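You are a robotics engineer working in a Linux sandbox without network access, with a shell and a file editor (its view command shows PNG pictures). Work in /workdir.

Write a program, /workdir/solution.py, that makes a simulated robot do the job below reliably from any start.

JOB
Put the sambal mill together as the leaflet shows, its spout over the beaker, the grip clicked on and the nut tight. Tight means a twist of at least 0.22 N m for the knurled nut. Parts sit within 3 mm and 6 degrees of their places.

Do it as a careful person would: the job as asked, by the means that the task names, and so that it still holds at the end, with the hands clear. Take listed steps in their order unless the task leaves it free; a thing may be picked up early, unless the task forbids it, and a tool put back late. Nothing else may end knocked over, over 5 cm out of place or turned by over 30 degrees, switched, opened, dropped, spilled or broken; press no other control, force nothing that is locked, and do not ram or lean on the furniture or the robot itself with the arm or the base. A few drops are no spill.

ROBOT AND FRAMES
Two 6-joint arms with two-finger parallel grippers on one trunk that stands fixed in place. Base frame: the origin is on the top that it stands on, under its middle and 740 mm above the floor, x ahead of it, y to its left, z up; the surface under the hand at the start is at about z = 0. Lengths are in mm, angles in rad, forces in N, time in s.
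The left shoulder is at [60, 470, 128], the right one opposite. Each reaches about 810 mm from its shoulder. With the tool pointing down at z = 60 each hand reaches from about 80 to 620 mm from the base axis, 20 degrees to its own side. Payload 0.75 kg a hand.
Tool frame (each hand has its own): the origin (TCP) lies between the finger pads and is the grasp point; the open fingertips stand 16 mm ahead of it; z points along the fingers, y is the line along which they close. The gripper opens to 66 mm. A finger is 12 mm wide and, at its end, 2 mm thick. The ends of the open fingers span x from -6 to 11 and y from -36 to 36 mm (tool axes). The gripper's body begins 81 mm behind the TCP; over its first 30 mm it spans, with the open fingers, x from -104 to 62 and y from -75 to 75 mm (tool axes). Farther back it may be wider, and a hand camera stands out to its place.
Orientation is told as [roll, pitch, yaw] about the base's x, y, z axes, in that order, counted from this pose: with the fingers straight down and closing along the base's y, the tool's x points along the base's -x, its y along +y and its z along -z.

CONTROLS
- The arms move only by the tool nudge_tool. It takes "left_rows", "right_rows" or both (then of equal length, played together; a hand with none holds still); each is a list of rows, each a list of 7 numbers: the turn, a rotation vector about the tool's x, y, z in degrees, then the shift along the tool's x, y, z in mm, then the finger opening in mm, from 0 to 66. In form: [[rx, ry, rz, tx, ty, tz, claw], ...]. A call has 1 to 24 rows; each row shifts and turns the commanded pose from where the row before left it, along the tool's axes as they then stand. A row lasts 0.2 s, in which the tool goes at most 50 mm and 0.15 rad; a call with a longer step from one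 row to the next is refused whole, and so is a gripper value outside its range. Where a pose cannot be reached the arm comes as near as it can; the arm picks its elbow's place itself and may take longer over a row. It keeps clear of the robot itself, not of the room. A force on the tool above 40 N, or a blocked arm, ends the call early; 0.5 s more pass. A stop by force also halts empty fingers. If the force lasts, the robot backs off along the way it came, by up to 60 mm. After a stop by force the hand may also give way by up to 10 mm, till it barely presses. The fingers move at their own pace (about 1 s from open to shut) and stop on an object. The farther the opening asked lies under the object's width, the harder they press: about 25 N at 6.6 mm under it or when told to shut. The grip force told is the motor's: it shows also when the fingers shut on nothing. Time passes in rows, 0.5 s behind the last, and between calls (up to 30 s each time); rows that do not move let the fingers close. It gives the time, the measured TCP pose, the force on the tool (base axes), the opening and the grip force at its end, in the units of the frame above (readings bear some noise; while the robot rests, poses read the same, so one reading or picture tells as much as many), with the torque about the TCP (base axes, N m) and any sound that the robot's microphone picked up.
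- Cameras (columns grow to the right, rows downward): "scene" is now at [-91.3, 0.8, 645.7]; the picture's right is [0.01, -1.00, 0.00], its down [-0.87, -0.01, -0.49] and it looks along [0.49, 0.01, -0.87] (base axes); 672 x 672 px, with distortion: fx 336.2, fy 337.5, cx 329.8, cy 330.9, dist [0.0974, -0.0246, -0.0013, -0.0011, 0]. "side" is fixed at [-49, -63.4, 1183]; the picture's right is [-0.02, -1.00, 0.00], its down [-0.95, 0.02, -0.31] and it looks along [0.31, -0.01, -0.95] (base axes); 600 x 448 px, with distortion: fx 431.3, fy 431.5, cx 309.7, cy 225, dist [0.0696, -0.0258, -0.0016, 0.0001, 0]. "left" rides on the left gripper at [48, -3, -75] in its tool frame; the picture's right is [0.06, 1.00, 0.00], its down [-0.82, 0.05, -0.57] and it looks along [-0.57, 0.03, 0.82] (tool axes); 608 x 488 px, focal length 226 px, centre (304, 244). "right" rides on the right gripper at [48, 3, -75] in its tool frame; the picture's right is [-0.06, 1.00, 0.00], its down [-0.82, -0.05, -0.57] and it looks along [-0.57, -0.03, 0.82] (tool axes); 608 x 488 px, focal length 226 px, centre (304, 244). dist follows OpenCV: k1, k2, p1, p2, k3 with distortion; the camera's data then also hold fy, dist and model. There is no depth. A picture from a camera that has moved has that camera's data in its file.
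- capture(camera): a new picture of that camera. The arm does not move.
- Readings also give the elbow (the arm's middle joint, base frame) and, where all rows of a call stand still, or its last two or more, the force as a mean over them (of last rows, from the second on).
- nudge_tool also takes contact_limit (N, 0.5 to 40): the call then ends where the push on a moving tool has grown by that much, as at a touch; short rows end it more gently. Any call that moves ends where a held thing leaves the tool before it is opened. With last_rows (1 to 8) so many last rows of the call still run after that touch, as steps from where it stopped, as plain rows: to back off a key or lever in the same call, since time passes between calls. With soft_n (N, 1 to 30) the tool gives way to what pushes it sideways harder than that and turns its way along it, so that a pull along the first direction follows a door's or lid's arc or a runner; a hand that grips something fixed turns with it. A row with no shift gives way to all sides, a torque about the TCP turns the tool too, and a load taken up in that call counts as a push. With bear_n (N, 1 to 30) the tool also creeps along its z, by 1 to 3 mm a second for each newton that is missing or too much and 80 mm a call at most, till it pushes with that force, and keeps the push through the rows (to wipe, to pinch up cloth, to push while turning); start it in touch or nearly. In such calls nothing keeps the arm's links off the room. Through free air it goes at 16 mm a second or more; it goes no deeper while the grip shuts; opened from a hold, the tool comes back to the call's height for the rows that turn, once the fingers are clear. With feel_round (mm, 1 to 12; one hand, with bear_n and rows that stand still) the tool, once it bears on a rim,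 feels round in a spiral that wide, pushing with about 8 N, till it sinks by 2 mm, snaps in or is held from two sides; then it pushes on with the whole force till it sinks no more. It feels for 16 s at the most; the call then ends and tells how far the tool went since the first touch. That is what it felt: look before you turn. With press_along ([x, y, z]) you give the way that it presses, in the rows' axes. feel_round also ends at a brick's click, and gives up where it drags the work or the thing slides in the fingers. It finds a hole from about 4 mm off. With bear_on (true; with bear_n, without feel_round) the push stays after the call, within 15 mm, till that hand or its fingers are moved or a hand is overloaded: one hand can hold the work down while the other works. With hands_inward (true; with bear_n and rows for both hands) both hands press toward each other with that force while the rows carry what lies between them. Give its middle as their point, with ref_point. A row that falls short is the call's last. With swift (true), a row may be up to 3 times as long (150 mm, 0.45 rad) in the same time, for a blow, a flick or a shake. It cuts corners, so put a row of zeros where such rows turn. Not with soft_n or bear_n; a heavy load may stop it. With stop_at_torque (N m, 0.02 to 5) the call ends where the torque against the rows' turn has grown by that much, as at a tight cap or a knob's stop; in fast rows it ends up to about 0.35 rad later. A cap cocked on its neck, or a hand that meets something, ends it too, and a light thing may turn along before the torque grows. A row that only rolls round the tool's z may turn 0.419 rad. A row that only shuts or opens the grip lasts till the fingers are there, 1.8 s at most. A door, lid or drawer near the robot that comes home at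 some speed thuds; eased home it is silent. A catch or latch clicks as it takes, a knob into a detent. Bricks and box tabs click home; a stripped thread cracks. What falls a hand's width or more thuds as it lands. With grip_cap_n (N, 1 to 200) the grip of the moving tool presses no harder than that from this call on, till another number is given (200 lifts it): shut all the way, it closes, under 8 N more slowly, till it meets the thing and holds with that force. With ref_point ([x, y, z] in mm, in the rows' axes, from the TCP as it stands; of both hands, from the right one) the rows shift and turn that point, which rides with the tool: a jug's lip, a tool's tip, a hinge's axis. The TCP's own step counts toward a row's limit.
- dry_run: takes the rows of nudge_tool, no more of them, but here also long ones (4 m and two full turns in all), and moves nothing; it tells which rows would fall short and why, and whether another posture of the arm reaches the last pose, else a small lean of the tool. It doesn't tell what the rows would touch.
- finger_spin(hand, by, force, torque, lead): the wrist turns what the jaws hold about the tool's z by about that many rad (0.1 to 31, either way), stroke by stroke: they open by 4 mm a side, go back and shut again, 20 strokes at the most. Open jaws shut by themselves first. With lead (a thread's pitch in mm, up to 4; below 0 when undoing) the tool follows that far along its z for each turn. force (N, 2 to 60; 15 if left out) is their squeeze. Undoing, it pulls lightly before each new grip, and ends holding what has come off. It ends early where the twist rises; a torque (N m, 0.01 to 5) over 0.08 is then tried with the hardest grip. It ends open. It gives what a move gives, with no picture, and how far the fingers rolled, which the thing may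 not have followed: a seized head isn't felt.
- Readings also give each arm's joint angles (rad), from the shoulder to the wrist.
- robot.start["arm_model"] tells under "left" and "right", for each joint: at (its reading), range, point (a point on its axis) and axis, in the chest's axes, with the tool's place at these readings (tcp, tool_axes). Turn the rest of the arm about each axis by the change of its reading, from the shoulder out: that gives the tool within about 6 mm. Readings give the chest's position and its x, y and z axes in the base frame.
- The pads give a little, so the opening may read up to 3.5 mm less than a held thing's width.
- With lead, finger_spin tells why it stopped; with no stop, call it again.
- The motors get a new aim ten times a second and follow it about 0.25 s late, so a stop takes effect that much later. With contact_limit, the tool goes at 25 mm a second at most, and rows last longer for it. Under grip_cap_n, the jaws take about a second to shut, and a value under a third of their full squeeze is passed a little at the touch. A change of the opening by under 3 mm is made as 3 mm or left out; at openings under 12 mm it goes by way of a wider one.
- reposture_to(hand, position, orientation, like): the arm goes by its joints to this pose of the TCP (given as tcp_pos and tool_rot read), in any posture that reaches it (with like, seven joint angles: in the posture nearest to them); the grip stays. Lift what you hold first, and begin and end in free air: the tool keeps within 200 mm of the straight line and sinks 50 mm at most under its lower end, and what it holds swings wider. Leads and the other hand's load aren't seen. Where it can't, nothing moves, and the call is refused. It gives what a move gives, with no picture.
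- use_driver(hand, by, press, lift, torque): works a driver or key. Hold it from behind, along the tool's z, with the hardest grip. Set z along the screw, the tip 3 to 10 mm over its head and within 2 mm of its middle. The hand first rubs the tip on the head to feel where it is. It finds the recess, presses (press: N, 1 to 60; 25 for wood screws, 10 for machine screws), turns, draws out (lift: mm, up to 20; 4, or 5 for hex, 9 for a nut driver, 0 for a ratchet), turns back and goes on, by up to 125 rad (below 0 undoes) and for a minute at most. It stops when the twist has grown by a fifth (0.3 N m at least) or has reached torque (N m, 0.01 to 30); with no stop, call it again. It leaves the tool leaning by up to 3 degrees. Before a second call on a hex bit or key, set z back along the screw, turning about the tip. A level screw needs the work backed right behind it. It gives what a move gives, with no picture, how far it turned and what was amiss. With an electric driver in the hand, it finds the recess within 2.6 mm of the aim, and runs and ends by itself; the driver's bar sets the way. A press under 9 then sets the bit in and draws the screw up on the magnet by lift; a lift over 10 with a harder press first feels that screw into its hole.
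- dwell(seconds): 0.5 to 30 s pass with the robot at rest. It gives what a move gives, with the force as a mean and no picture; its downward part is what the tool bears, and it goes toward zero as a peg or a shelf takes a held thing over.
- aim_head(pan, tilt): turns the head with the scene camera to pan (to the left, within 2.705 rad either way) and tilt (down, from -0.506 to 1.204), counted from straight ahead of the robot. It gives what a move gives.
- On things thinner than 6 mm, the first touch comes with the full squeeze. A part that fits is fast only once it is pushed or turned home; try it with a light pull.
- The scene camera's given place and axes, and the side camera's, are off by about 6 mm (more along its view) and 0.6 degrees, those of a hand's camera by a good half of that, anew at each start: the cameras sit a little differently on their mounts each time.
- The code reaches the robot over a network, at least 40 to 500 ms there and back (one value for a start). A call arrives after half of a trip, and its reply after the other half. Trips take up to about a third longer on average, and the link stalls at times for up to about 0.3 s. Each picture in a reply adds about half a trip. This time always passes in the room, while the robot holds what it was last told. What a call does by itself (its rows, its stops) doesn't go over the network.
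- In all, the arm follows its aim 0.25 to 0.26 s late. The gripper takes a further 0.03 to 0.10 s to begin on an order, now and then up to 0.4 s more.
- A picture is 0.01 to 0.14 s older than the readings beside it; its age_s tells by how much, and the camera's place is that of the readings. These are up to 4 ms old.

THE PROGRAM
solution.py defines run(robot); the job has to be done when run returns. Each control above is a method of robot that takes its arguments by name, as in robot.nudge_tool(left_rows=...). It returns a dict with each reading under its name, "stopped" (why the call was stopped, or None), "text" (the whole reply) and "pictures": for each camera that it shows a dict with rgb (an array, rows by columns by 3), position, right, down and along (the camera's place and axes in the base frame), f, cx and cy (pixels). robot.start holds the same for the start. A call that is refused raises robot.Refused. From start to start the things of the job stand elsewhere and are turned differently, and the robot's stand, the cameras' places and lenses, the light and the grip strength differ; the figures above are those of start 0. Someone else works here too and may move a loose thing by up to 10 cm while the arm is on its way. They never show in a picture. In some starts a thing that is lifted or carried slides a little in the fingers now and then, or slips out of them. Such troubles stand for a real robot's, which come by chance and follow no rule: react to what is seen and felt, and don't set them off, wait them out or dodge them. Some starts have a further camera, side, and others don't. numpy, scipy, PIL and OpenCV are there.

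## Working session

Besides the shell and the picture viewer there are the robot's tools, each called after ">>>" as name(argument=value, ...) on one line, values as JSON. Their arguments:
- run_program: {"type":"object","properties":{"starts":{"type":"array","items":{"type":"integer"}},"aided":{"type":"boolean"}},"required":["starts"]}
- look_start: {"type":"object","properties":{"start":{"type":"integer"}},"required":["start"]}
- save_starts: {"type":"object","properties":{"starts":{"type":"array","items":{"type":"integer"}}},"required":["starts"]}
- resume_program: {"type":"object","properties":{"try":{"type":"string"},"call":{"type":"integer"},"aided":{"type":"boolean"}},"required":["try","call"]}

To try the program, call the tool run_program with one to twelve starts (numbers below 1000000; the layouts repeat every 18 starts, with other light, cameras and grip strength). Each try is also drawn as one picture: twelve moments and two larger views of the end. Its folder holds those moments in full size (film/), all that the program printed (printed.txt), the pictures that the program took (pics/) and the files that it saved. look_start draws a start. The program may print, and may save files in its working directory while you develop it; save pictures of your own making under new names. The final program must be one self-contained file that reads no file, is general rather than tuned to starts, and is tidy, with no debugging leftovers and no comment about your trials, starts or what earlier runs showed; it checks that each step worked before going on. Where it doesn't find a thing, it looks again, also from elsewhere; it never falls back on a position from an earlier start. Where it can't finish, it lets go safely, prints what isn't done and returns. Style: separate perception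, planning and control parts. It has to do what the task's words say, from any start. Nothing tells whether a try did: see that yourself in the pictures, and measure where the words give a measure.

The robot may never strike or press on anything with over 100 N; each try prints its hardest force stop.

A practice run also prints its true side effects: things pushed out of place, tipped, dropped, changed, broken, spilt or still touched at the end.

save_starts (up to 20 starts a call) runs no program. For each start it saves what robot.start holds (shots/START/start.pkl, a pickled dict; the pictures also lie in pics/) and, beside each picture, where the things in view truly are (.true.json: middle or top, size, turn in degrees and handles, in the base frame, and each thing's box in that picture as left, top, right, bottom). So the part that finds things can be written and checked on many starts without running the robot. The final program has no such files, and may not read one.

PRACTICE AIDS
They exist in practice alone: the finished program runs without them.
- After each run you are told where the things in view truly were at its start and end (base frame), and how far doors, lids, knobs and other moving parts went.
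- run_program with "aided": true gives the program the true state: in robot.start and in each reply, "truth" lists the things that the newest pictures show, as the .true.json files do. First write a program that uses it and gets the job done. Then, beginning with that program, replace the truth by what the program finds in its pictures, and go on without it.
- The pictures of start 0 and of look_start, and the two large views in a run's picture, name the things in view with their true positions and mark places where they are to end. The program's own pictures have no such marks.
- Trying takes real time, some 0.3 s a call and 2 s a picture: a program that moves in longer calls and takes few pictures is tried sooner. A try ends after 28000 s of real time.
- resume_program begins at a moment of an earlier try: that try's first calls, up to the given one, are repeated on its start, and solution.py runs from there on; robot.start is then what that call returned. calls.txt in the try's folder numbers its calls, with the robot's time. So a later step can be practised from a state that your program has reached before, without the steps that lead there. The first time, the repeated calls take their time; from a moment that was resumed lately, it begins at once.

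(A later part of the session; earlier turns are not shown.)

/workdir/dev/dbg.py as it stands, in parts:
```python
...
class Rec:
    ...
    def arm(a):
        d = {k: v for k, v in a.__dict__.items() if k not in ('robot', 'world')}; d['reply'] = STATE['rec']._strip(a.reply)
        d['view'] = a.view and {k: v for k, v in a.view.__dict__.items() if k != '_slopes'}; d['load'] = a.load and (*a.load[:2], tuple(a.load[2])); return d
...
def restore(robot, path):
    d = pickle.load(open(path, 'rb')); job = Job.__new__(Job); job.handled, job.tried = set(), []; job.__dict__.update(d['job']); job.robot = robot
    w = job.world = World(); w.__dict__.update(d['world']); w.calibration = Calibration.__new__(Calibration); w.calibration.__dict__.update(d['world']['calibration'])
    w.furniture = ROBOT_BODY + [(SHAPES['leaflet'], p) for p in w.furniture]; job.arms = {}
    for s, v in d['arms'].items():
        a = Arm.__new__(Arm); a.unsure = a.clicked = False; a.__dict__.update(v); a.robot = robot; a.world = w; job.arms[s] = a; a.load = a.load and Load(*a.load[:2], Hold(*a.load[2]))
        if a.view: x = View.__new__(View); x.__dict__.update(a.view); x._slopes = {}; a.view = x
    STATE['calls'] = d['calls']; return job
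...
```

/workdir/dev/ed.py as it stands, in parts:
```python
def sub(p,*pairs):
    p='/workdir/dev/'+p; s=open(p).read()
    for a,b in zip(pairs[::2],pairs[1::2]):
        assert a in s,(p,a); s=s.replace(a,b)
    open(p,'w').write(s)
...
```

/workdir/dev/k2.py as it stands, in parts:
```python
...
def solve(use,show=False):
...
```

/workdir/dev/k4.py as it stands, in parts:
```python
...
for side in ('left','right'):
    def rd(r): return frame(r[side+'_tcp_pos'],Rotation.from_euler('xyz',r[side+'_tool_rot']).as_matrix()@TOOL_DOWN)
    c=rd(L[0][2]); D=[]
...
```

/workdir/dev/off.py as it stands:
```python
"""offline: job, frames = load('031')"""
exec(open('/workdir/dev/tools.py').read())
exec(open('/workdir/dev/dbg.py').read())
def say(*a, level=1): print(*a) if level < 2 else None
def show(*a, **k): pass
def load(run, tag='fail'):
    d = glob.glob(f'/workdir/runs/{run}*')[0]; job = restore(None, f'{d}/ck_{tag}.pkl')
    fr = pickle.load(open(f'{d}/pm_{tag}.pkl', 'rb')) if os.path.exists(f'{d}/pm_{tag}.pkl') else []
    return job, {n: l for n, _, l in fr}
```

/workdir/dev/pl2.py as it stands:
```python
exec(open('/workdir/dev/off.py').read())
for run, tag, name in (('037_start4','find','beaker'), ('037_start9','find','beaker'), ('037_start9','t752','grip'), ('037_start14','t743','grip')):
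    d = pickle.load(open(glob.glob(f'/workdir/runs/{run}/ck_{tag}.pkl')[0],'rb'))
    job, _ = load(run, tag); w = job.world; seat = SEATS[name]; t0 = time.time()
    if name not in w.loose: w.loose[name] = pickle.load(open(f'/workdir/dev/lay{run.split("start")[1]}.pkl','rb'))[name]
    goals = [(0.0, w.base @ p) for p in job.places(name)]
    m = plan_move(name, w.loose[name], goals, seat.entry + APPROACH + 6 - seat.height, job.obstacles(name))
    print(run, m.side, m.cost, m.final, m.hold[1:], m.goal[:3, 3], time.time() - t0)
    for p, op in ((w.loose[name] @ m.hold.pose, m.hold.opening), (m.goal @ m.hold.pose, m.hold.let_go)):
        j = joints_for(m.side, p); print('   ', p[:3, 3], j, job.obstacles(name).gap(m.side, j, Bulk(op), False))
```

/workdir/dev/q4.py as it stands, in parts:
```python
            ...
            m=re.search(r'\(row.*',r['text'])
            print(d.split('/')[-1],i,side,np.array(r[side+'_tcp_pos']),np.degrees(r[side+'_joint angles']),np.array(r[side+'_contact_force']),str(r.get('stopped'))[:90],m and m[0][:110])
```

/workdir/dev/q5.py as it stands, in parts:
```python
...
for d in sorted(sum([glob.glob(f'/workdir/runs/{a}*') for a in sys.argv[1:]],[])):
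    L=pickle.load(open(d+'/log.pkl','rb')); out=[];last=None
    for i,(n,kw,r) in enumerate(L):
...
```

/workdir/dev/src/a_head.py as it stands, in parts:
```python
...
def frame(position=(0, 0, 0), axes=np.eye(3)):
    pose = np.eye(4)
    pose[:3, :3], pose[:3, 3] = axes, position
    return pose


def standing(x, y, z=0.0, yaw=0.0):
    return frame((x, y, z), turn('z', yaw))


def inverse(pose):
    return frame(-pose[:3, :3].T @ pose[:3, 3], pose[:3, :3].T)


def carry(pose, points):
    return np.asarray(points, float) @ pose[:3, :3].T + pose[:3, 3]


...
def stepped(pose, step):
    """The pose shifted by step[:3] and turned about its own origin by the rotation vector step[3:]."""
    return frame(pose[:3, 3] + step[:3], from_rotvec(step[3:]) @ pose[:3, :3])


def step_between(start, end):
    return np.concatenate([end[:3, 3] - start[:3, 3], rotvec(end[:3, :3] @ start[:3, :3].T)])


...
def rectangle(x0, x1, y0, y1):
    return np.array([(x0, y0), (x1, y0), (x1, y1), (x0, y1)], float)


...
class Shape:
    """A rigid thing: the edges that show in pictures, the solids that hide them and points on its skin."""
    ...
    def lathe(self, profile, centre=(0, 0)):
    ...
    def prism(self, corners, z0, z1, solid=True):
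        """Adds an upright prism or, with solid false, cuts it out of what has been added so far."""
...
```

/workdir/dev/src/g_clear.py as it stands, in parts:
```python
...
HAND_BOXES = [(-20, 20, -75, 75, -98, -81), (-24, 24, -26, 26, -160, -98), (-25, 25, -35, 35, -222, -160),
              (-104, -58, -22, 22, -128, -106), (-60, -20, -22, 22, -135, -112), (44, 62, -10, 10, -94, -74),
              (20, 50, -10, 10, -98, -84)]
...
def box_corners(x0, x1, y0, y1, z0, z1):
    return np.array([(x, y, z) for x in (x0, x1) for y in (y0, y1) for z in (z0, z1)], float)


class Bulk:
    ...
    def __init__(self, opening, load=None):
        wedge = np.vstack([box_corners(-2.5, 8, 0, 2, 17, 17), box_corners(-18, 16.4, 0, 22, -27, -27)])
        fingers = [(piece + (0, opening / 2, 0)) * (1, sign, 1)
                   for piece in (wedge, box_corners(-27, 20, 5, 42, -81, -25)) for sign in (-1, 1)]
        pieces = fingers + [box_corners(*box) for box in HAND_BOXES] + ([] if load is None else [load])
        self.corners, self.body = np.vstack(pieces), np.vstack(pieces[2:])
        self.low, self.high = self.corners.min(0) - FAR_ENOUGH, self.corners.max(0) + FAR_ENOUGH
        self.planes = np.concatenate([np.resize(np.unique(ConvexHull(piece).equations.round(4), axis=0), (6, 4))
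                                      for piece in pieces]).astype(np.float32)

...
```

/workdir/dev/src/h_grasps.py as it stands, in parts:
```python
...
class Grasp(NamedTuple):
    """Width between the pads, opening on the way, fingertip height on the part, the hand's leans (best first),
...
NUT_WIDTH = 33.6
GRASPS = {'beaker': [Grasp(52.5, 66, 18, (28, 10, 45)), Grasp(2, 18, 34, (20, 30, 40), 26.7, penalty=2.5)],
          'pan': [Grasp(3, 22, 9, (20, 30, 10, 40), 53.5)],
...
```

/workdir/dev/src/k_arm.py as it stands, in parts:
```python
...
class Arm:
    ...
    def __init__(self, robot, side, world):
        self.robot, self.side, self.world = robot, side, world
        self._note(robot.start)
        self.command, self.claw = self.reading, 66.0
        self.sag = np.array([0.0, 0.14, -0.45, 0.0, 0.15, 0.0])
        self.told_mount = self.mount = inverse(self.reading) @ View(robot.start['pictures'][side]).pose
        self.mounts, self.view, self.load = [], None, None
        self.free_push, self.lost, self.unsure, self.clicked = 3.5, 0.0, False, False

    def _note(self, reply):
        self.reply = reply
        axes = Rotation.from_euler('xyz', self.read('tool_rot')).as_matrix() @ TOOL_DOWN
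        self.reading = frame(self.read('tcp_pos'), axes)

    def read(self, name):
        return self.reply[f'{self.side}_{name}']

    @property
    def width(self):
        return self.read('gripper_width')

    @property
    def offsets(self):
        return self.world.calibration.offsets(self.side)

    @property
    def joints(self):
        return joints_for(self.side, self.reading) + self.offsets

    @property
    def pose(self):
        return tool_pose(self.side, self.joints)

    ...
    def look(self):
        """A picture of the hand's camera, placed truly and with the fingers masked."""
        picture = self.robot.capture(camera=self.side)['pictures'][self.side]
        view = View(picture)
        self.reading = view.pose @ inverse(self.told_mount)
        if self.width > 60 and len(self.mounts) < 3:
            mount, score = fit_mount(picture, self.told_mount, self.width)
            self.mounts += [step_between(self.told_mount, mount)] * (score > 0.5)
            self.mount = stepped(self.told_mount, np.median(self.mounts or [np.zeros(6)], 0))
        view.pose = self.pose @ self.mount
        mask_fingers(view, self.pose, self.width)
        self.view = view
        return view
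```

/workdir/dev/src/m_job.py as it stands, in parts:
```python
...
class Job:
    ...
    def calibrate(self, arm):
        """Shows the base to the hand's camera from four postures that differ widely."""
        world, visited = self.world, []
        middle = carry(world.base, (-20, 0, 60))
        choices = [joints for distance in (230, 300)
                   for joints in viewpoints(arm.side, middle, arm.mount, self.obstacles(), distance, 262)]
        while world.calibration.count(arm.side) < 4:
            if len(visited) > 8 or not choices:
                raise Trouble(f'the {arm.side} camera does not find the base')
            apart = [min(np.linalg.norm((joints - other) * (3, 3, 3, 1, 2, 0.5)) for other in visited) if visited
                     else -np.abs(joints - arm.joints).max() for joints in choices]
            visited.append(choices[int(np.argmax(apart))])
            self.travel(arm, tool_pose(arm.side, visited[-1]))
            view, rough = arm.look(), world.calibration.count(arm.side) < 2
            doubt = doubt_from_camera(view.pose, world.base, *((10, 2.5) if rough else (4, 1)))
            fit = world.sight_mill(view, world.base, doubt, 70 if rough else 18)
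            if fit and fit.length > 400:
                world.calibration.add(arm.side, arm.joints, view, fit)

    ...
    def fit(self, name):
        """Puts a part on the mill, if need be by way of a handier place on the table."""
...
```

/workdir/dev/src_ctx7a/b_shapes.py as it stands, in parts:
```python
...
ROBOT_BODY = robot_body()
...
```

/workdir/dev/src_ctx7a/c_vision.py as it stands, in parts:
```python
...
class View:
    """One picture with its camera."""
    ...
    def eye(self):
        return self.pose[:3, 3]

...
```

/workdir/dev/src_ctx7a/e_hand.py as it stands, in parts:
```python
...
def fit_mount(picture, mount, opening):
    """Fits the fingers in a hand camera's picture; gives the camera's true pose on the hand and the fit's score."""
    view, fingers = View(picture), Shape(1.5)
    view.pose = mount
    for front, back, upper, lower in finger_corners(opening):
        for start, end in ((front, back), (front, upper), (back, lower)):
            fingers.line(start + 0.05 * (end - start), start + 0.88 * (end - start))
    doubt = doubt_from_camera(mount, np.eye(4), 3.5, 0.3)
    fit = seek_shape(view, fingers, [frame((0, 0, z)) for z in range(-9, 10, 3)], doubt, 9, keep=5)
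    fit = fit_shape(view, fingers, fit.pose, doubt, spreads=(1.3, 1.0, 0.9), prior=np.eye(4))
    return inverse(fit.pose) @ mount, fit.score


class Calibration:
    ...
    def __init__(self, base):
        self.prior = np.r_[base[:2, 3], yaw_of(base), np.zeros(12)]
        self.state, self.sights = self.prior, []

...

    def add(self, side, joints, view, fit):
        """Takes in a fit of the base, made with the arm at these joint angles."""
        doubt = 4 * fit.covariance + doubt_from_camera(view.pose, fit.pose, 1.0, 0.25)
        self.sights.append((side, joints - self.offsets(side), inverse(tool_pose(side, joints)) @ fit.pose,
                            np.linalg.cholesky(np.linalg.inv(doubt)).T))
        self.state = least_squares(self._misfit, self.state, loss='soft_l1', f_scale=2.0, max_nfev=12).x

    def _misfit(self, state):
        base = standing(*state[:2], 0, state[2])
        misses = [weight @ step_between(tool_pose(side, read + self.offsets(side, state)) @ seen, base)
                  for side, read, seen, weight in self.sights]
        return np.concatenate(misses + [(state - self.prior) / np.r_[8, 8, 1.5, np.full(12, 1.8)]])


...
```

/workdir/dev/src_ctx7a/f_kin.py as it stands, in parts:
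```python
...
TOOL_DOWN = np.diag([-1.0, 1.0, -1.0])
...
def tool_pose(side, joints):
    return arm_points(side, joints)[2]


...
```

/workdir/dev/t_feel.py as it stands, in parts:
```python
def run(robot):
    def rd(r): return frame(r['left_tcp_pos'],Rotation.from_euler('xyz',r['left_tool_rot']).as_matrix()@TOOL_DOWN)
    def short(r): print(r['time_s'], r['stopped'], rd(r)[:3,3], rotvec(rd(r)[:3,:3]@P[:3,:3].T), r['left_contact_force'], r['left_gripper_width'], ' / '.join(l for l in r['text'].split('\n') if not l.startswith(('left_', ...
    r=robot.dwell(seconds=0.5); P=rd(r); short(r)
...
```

View /workdir/v/a.png

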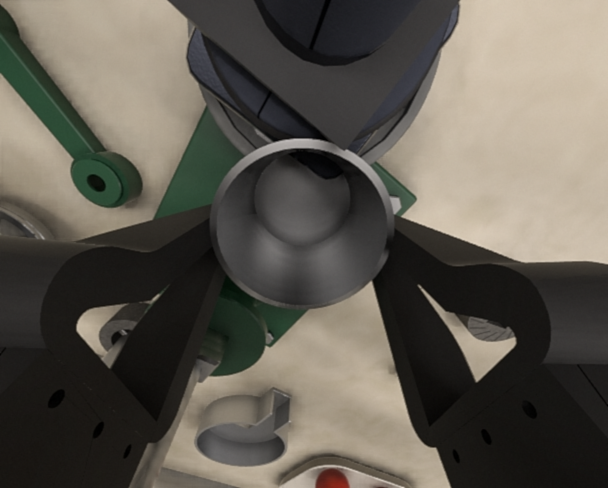

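```bash
cd /workdir/dev; grep -h "] cal" ../runs/037*/log.txt ../runs/035*/log.txt | cut -c1-230; cat > d4.py <<'P'
exec(open('off.py').read())
B = [b for b in pickle.load(open('bound.pkl','rb')) if b['hit'] != 'early']
def pieces(claw, y0, y1, x0=-27, x1=20):
    wedge = np.vstack([box_corners(-2.5, 8, 0, 2, 17, 17), box_corners(-18, 16.4, 0, 22, -27, -27)])
    up = np.vstack([box_corners(x0, x1, 5, y0, -25, -25), box_corners(x0, x1, 5, y1, -81, -81)])
    return [(p + (0, claw / 2, 0)) * (1, s, 1) for p in (wedge, up) for s in (-1, 1)] + [box_corners(*b) for b in HAND_BOXES]
names = ['tip','tip','fin','fin','rail','motor','wrist','d405','brack','cam','cbr']
foot = Shape().lathe([(0,0),(108,0),(108,85),(66,85),(62,150),(0,150)]).prism(rectangle(-215, 0, -62, 62), 0, 85)
pts = np.vstack([carry(p, s.cloud) for s, p in ROBOT_BODY[:2] + [(foot, standing(60, 470))]])
import collections
for y0, y1 in ((42,42),(22,42),(22,30),(30,30),(22,22)):
    P = {c: np.concatenate([np.resize(np.unique(ConvexHull(p).equations.round(4), axis=0), (6, 4)) for p in pieces(c, y0, y1)]) for c in (20.,46.,66.)}
    g = collections.defaultdict(list)
    for b in B:
        q = carry(inverse(b['pose']), pts); q = q[np.linalg.norm(q, axis=1) < 250]; pl = P[b['claw']]
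        if not len(q): continue
        be = (pl[:, :3] @ q.T + pl[:, 3:]).reshape(-1, 6, len(q)).max(1).min(1)
        g[b['foot'], b['hit'], names[be.argmin()]].append(be.min())
    print(y0, y1)
    for k in sorted(g):
        if k[1] and k[2] in ('tip','fin') or y0 == 42 and k[1]: print('  ', k, len(g[k]), np.percentile(g[k],[10,50,90,100]).round(0))
    print('   free below -3:', sum(v < -3 for k in g if not k[1] for v in g[k]))
P
python d4.py
```

```text
[25] cal [392.34 79.59 -0.88 -1.76 -0.08 0.57 4.4 -1.93 0.06 -0.98 0.17 -0.77 1.1 1.78 2.78] [[ 1.71 -0.22 -0.75 -0.16 0.03 -0.27] [-1.36 -0.08 3.95 0.23 -0.25 0.04]]
[25] cal [390.55 -19.9 0.23 0.66 -0.37 0.06 -1.69 0.57 1. -1. -0.26 0.26 2.33 -0.2 -3.9 ] [[-1.53 -0.79 2.75 -0.39 0.05 -0.24] [-1.97 -1.15 -1.91 0.09 -0.11 -0.13]]
[26] cal [240.09 32.41 0.56 1.49 -0.97 1.02 -2.31 0.94 -4.21 0.14 -0.89 -0.04 2.46 -1.52 -0.92] [[ 0.02 -0.55 1.54 0.11 0.04 -0.65] [-7.65 -0.4 7.65 0.14 -0.12 0.06]]
[25] cal [348.09 -24.37 -0.41 1.37 0.23 -0.08 -4.05 -1.61 1.9 -0.03 -0.22 0.06 -1.43 -0.87 -1.82] [[-3.85 -2.12 6.61 -0.18 -0.1 -0.29] [ 1.63 -1.55 -4.47 0.23 -0.07 0.2 ]]
[25] cal [292.38 81.85 0.56 0.8 -0.67 -0.12 -1.92 0.21 -1.52 -0.11 0.23 -0.18 0.28 -0.11 0.97] [[ 0.65 -3.16 -3.22 -0.01 0.17 0.16] [ 0.8 3.4 -0.93 -0.06 -0.18 0.02]]
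[24] cal [290.21 81.73 0.51 0.4 0.03 -0.21 0.27 1.08 1.06 0.16 0.38 -0.23 0.05 0.03 0.54] [[-1.67 0.36 0.23 -0.22 0.13 -0.06] [ 6.72 0.57 1.52 0.05 -0.09 0.02]]
[26] cal [241.06 30.47 -0.29 -0.63 -0.49 0.02 0.37 -1.45 3.62 -1.47 -0.45 0.18 3.56 0.68 0.8 ] [[ 4.87 -4.88 -2.56 -0.11 0. -0.14] [ 1.69 -1.54 0.08 0.11 -0.06 0.12]]
[25] cal [389.18 83.92 1.02 0.97 -0.55 0.26 -1.52 1.69 0.63 1.35 0.06 -0.33 -2.39 -1.01 -0.41] [[ 4.57 0.04 -3.91 -0.23 0.17 -0.39] [ 0.85 -2.84 -0.49 0.15 -0.03 0.28]]
[24] cal [142.16 24.02 0.52 2.16 -1. -1.57 -6.21 2.57 1.24 1.66 -0.29 0.16 -4.4 -0.65 0.56] [[-3.52 -4.21 12.01 -0.51 0.07 -1.53] [ 4.98 -0.87 0.58 0.23 -0.05 0.29]]
[25] cal [291.73 -23.04 -0.6 -0.35 0.04 0.15 -0.59 -2.02 0.63 -0.69 0.09 -0.02 -0.84 1.62 4.23] [[-1.55 1.7 -1.93 -0.21 -0.32 0.12] [-2.37 -0.52 9.32 -0.02 -0.02 0.22]]
[25] cal [392.41 -21.66 0.02 -0.54 0.11 -0.42 1.83 -0.45 -1.19 0.91 0.58 -0.39 -3.43 0.5 0.4 ] [[ 1.11 -1.58 -2.83 0.05 0.17 -0.13] [-0.64 1.26 1.65 0.27 -0.06 -0.07]]
[22] cal [194.85 29.03 0.07 -0.07 -0.13 0.09 -0.11 -1.12 3.76 -0.11 0.19 -0.05 -0.68 -0.55 -0.39] [[-3.83 -3.97 3.26 0.15 -0.04 -0.21] [-2.79 2.53 1.34 -0.02 -0.21 -0.31]]
[25] cal [294.88 -15.95 0.81 0.95 0.27 -0.04 0.35 1.68 5. 0.11 -0.08 -0.07 1.91 -2.56 -0.93] [[-1.44 -1.19 -1.81 -0.58 -0.14 -0.06] [-3.24 -1.43 2.95 0.1 -0. 0.16]]
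[24] cal [293.49 -22.8 -0.68 -0.91 -0.72 0.05 0.15 -2.46 1.8 -1.5 -0.14 -0.15 1.63 1.27 4.66] [[ 3.17 -2.64 -3.9 -0.3 -0.06 -0.05] [ 0.96 -0.63 0.35 0.14 -0.19 0.09]]
[25] cal [296.46 34.43 0.49 -0.49 -0.14 -0.02 2.75 -0.37 -0.59 -0.98 0.03 -0.3 2.87 -1.56 -0.21] [[ 3. -2.06 -0.43 -0.07 -0.2 -0.19] [ 4. -1.81 -1.67 -0.1 -0.09 0.11]]
[24] cal [339.17 28.99 -0.19 0.35 -0.03 -0.09 -1.47 0.27 -1.34 -0.01 -0.17 -0.36 -0.29 1.02 1.07] [[ 2.99 -1.04 0.63 -0.26 -0.16 0.19] [-2.83 -0. 1.27 0.16 -0.08 0.1 ]]
42 42
   (0, True, 'brack') 3 [-3. -2. -0.  0.]
   (0, True, 'cam') 21 [-4.  1.  5. 26.]
   (0, True, 'd405') 39 [-3.  3.  8. 11.]
   (0, True, 'fin') 52 [-7. -2.  3.  8.]
   (0, True, 'rail') 39 [-5.  0.  5.  6.]
   (0, True, 'tip') 37 [-3.  1.  6. 12.]
   (0, True, 'wrist') 3 [ 2.  3. 12. 15.]
   (1, True, 'cam') 23 [-4.  0.  3. 10.]
   (1, True, 'd405') 30 [-2.  5.  9. 10.]
   (1, True, 'fin') 180 [-8.  1.  9. 17.]
   (1, True, 'rail') 37 [-1.  4. 10. 17.]
   (1, True, 'tip') 62 [-0.  4. 12. 29.]
   free below -3: 66
22 42
   (0, True, 'fin') 34 [-5.  1.  9. 16.]
   (0, True, 'tip') 43 [-3.  2.  7. 12.]
   (1, True, 'fin') 131 [-3.  5. 15. 28.]
   (1, True, 'tip') 91 [-1.  4. 17. 29.]
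   free below -3: 47
22 30
   (0, True, 'fin') 23 [-2.  3. 11. 17.]
   (0, True, 'tip') 43 [-3.  2.  7. 12.]
   (1, True, 'fin') 100 [-1.  5. 13. 27.]
   (1, True, 'tip') 101 [-1.  6. 17. 29.]
   free below -3: 43
30 30
   (0, True, 'fin') 34 [-1.  2.  7. 11.]
   (0, True, 'tip') 39 [-3.  1.  6. 12.]
   (1, True, 'fin') 140 [-3.  4. 13. 22.]
   (1, True, 'tip') 70 [-1.  4. 13. 29.]
   free below -3: 46
22 22
   (0, True, 'fin') 20 [-1.  3. 11. 18.]
   (0, True, 'tip') 44 [-3.  2.  7. 12.]
   (1, True, 'fin') 83 [ 0.  5. 13. 27.]
   (1, True, 'tip') 117 [-0.  7. 16. 29.]
   free below -3: 41
```

```bash
cd /workdir/dev; cat > m1.py <<'P'
exec(open('off.py').read())
for run in sys.argv[1:]:
  d = glob.glob(f'/workdir/runs/{run}')[0]; L = pickle.load(open(d + '/log.pkl', 'rb'))
  for side in ('left', 'right'):
    r = L[0][2]; reading = frame(r[side + '_tcp_pos'], Rotation.from_euler('xyz', r[side + '_tool_rot']).as_matrix() @ TOOL_DOWN)
    fs = sorted(glob.glob(f'{d}/pics/*_{side}.png'), key=lambda f: int(f.split('/')[-1].split('_')[0]))[:5]; told = None
    for f in fs:
        p = json.load(open(f.replace('.png', '.json'))); p['rgb'] = np.array(Image.open(f).convert('RGB'))
        if told is None: told = inverse(reading) @ View(p).pose
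        m, s = fit_mount(p, told, r[side + '_gripper_width']); print(run, f.split('/')[-1], '%.2f' % s, step_between(told, m))
P
python m1.py 037_start4 037_start12 037_start7
```

```text
037_start4 000_left.png 0.99 [ 0.25  0.5   1.28 -0.19  0.05 -0.11]
037_start4 006_left.png 0.87 [-3.52 -4.37 12.01 -0.55  0.07 -1.59]
037_start4 010_left.png 0.89 [-3.61 -4.21 12.01 -0.51  0.18 -1.53]
037_start4 014_left.png 0.94 [ 0.27  0.4   1.34 -0.24  0.02 -0.14]
037_start4 020_left.png 0.97 [ 0.3   0.41  1.38 -0.19  0.01 -0.15]
037_start4 000_right.png 0.97 [ 5.03 -1.07  0.56  0.18 -0.1   0.22]
037_start4 025_right.png 0.81 [ 1.41 -6.35 10.12 -0.14 -0.02 -1.51]
037_start4 028_right.png 0.93 [ 4.98 -0.85  0.38  0.29 -0.05  0.29]
037_start4 033_right.png 0.92 [ 5.11 -0.87  0.58  0.23 -0.18  0.3 ]
037_start4 035_right.png 0.92 [ 5.03 -0.96  0.44  0.15 -0.08  0.31]
037_start12 000_left.png 0.98 [-0.05 -0.49  1.53  0.14  0.11 -0.64]
037_start12 007_left.png 0.95 [ 0.09 -0.59  1.56  0.14 -0.04 -0.71]
037_start12 011_left.png 0.94 [ 0.01 -0.5   1.54  0.11  0.04 -0.6 ]
037_start12 016_left.png 0.93 [ 0.02 -0.55  1.47  0.11  0.06 -0.65]
037_start12 020_left.png 0.96 [-0.01 -0.61  1.53  0.08  0.06 -0.68]
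037_start12 000_right.png 0.99 [-7.66 -0.47  7.68  0.1  -0.11  0.03]
037_start12 024_right.png 0.90 [-7.6  -0.24  7.66  0.2  -0.19  0.11]
037_start12 028_right.png 0.99 [-7.69 -0.4   7.61  0.14 -0.08  0.06]
037_start12 033_right.png 0.96 [-7.65 -0.43  7.65  0.11 -0.12  0.06]
037_start12 037_right.png 0.97 [-7.66 -0.47  7.66  0.12 -0.11  0.02]
037_start7 000_left.png 1.00 [-1.52  1.68 -1.91 -0.24 -0.35  0.11]
037_start7 005_left.png 0.94 [-1.52  1.7  -1.87 -0.23 -0.35  0.12]
037_start7 008_left.png 0.96 [-1.55  1.73 -1.97 -0.2  -0.3   0.12]
037_start7 014_left.png 0.99 [-1.55  1.7  -1.93 -0.21 -0.32  0.11]
037_start7 019_left.png 0.99 [-1.53  1.75 -1.97 -0.19 -0.32  0.13]
037_start7 000_right.png 0.94 [-2.34 -0.57  9.31 -0.04 -0.02  0.2 ]
037_start7 025_right.png 0.85 [-2.37 -0.42  9.32  0.02 -0.02  0.26]
037_start7 029_right.png 0.89 [-2.34 -0.54  9.35 -0.05 -0.05  0.22]
037_start7 032_right.png 0.92 [-2.37 -0.52  9.29 -0.02 -0.01  0.21]
037_start7 037_right.png 0.93 [-2.29 -0.66  9.31 -0.09 -0.07  0.17]
```

```bash
cd /workdir/dev; python - <<'P'
from ed import *
sub('src/g_clear.py',
"""        fingers = [(piece + (0, opening / 2, 0)) * (1, sign, 1)
                   for piece in (wedge, box_corners(-27, 20, 5, 42, -81, -25)) for sign in (-1, 1)]
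""","""        root = np.vstack([box_corners(-27, 20, 5, 25, -25, -25), box_corners(-27, 20, 5, 38, -81, -81)])
        fingers = [(piece + (0, opening / 2, 0)) * (1, sign, 1) for piece in (wedge, root) for sign in (-1, 1)]
""")
sub('src/h_grasps.py',"Grasp(2, 18, 34, (20, 30, 40), 26.7, penalty=2.5)","Grasp(2, 18, 33, (20, 35, 50, 60), 26.4, penalty=2.0)")
sub('src/e_hand.py',
"gives the camera's true pose on the hand and the fit's score.\"\"\"","gives the fit's merit and the camera's true pose on the hand.\"\"\"",
"""    return inverse(fit.pose) @ mount, fit.score
""","""    step = step_between(np.eye(4), fit.pose)
    return fit.score - 0.003 * step @ np.linalg.solve(doubt, step), inverse(fit.pose) @ mount
""",
"        self.state, self.sights = self.prior, []","        self.state, self.sights, self.mounts = self.prior, [], {}",
'''    def add(self, side, joints, view, fit):
        """Takes in a fit of the base, made with the arm at these joint angles."""
''','''    def add(self, side, joints, mount, view, fit):
        """Takes in a fit of the base, made with the arm at these joint angles and the camera so placed on it."""
        self.mounts[side] = mount
''',
"inverse(tool_pose(side, joints)) @ fit.pose,","inverse(view.pose) @ fit.pose,",
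"tool_pose(side, read + self.offsets(side, state)) @ seen, base)","tool_pose(side, read + self.offsets(side, state)) @ self.mounts[side] @ seen, base)")
sub('src/k_arm.py',
"""        self.told_mount = self.mount = inverse(self.reading) @ View(robot.start['pictures'][side]).pose
        self.mounts, self.view, self.load = [], None, None
""","""        self.told_mount = inverse(self.reading) @ View(robot.start['pictures'][side]).pose
        self.mounts = [(0.5, self.told_mount), fit_mount(robot.start['pictures'][side], self.told_mount, self.width)]
        self.view, self.load = None, None
""",
"""    @property
    def offsets(self):
""",'''    @property
    def mount(self):
        """The camera's pose on the hand, by the best fit of the fingers in its pictures."""
        return max(self.mounts, key=lambda entry: entry[0])[1]

    @property
    def offsets(self):
''',
"""        if self.width > 60 and len(self.mounts) < 3:
            mount, score = fit_mount(picture, self.told_mount, self.width)
            self.mounts += [step_between(self.told_mount, mount)] * (score > 0.5)
            self.mount = stepped(self.told_mount, np.median(self.mounts or [np.zeros(6)], 0))
""","""        if len(self.mounts) < 6:
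            self.mounts.append(fit_mount(picture, self.told_mount, self.width))
""")
sub('src/m_job.py',"world.calibration.add(arm.side, arm.joints, view, fit)","world.calibration.add(arm.side, arm.joints, arm.mount, view, fit)")
sub('dbg.py',"a.__dict__.update(v);","a.__dict__.update(v); a.mounts = [(1.0, v['mount'])] * 6 if 'mount' in v else a.mounts;")
P
python pl2.py; sed -i 's/m, s = fit_mount/s, m = fit_mount/' m1.py; python m1.py 037_start4
```

```text
037_start4 left 5.6754708640183695 True (2, 18, 2.6) [50.06 23.18 10.  ] 0.6980288028717041
    [ 71.8  166.58  46.34] [-117.51    9.73  132.98   56.38   64.75   41.2 ] 34.809365014868085
    [72.44 41.25 55.84] [-95.8    6.83 134.53 119.26  18.62  45.32] 2.4424495697021484
037_start9 left 0.9498746961840319 True (52.5, 66, 0.3) [102.75  28.92  10.  ] 0.8099150657653809
    [317.55 435.72  35.22] [ -2.97  -0.09 130.86  -7.12  57.45 -32.71] 40.0
    [105.41  30.46  44.72] [ -79.86   21.43   97.18  -11.05   58.43 -104.38] 10.647502899169922
037_start9 right 3.165423301746265 False (23, 44, 0.8) [ 133.87 -175.     11.49] 2.6074490547180176
    [ 139.06 -325.96   21.15] [ 49.93  -8.73 146.62  10.9   58.39  23.94] 9.914573669433594
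    [ 125.47 -175.     20.83] [ 65.59   8.97 124.45  21.77  57.1   51.98] 35.087596561529324
037_start14 right 6.0128648654025145 False (48, 66, 1.5) [198.07 -54.33  11.49] 1.7993543148040771
    [138.14  48.02  22.22] [ 81.45  39.5   69.8   -0.08  69.66 -85.76] 5.3383636474609375
    [207.62 -76.37  21.  ] [  69.44   22.05  100.75   -0.     57.2  -140.56] 36.0
037_start4 000_left.png 0.99 [ 0.25  0.5   1.28 -0.19  0.05 -0.11]
037_start4 006_left.png 0.73 [-3.52 -4.37 12.01 -0.55  0.07 -1.59]
037_start4 010_left.png 0.76 [-3.61 -4.21 12.01 -0.51  0.18 -1.53]
037_start4 014_left.png 0.94 [ 0.27  0.4   1.34 -0.24  0.02 -0.14]
037_start4 020_left.png 0.97 [ 0.3   0.41  1.38 -0.19  0.01 -0.15]
037_start4 000_right.png 0.96 [ 5.03 -1.07  0.56  0.18 -0.1   0.22]
037_start4 025_right.png 0.70 [ 1.41 -6.35 10.12 -0.14 -0.02 -1.51]
037_start4 028_right.png 0.91 [ 4.98 -0.85  0.38  0.29 -0.05  0.29]
037_start4 033_right.png 0.90 [ 5.11 -0.87  0.58  0.23 -0.18  0.3 ]
037_start4 035_right.png 0.91 [ 5.03 -0.96  0.44  0.15 -0.08  0.31]
```

```bash
cd /workdir; ls; ls dev dev/src; wc -l dev/src/*; cat dev/build.sh
```

```text
dev
pics
runs
shots
solution.py
start0
v
dev:
bound.pkl
build.sh
camlib.py
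d1.py
d2.py
d3.py
d4.py
dbg.py
ed.py
f1.py
f2.py
fr.py
fr2.py
g1.py
j2.py
j3.py
j4.py
j5.py
j6.py
j7.py
joint.py
k1.py
k2.py
k3.py
k4.py
lay0.pkl
lay1.pkl
lay10.pkl
lay11.pkl
lay12.pkl
lay13.pkl
lay14.pkl
lay15.pkl
lay16.pkl
lay17.pkl
lay2.pkl
lay3.pkl
lay4.pkl
lay5.pkl
lay6.pkl
lay7.pkl
lay8.pkl
lay9.pkl
lg.py
lib0.py
m1.py
mklay.py
o1.py
o2.py
o3.py
off.py
p1.py
p2.py
pl1.py
pl2.py
q1.py
q2.py
q3.py
q4.py
q5.py
rec.py
s1.py
sh.py
sheet.py
sp1.py
src
src_ctx3
src_ctx5a
src_ctx6a
src_ctx7a
t_b4.py
t_ctl.py
t_data.py
t_dry.py
t_feel.py
t_fine.py
t_fing.py
t_nut.py
t_run.py
t_sv.py
tools.py
truth.py
tv.py

dev/src:
a_head.py
b_shapes.py
c_vision.py
d_survey.py
e_hand.py
e_world.py
f_kin.py
g_clear.py
h_grasps.py
k_arm.py
m_job.py
   291 dev/src/a_head.py
   126 dev/src/b_shapes.py
   210 dev/src/c_vision.py
   172 dev/src/d_survey.py
   103 dev/src/e_hand.py
   116 dev/src/e_world.py
    53 dev/src/f_kin.py
   111 dev/src/g_clear.py
   270 dev/src/h_grasps.py
   216 dev/src/k_arm.py
   537 dev/src/m_job.py
  2205 total
#!/bin/bash
# build.sh RESUME_PKL|None "step step"
cd /workdir/dev; for f in src/*.py dbg.py ${3:-t_run.py}; do cat $f; echo; echo; done > ../solution.py
python - "$1" "$2" <<'P'
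import sys,re
s=open('/workdir/solution.py').read(); r=None if sys.argv[1]=='None' else '/workdir/runs/'+sys.argv[1]
s=re.sub(r'RESUME, STEPS = .*', f'RESUME, STEPS = {r!r}, {sys.argv[2].split()!r}', s); open('/workdir/solution.py','w').write(s); compile(s,'s','exec')
P
```

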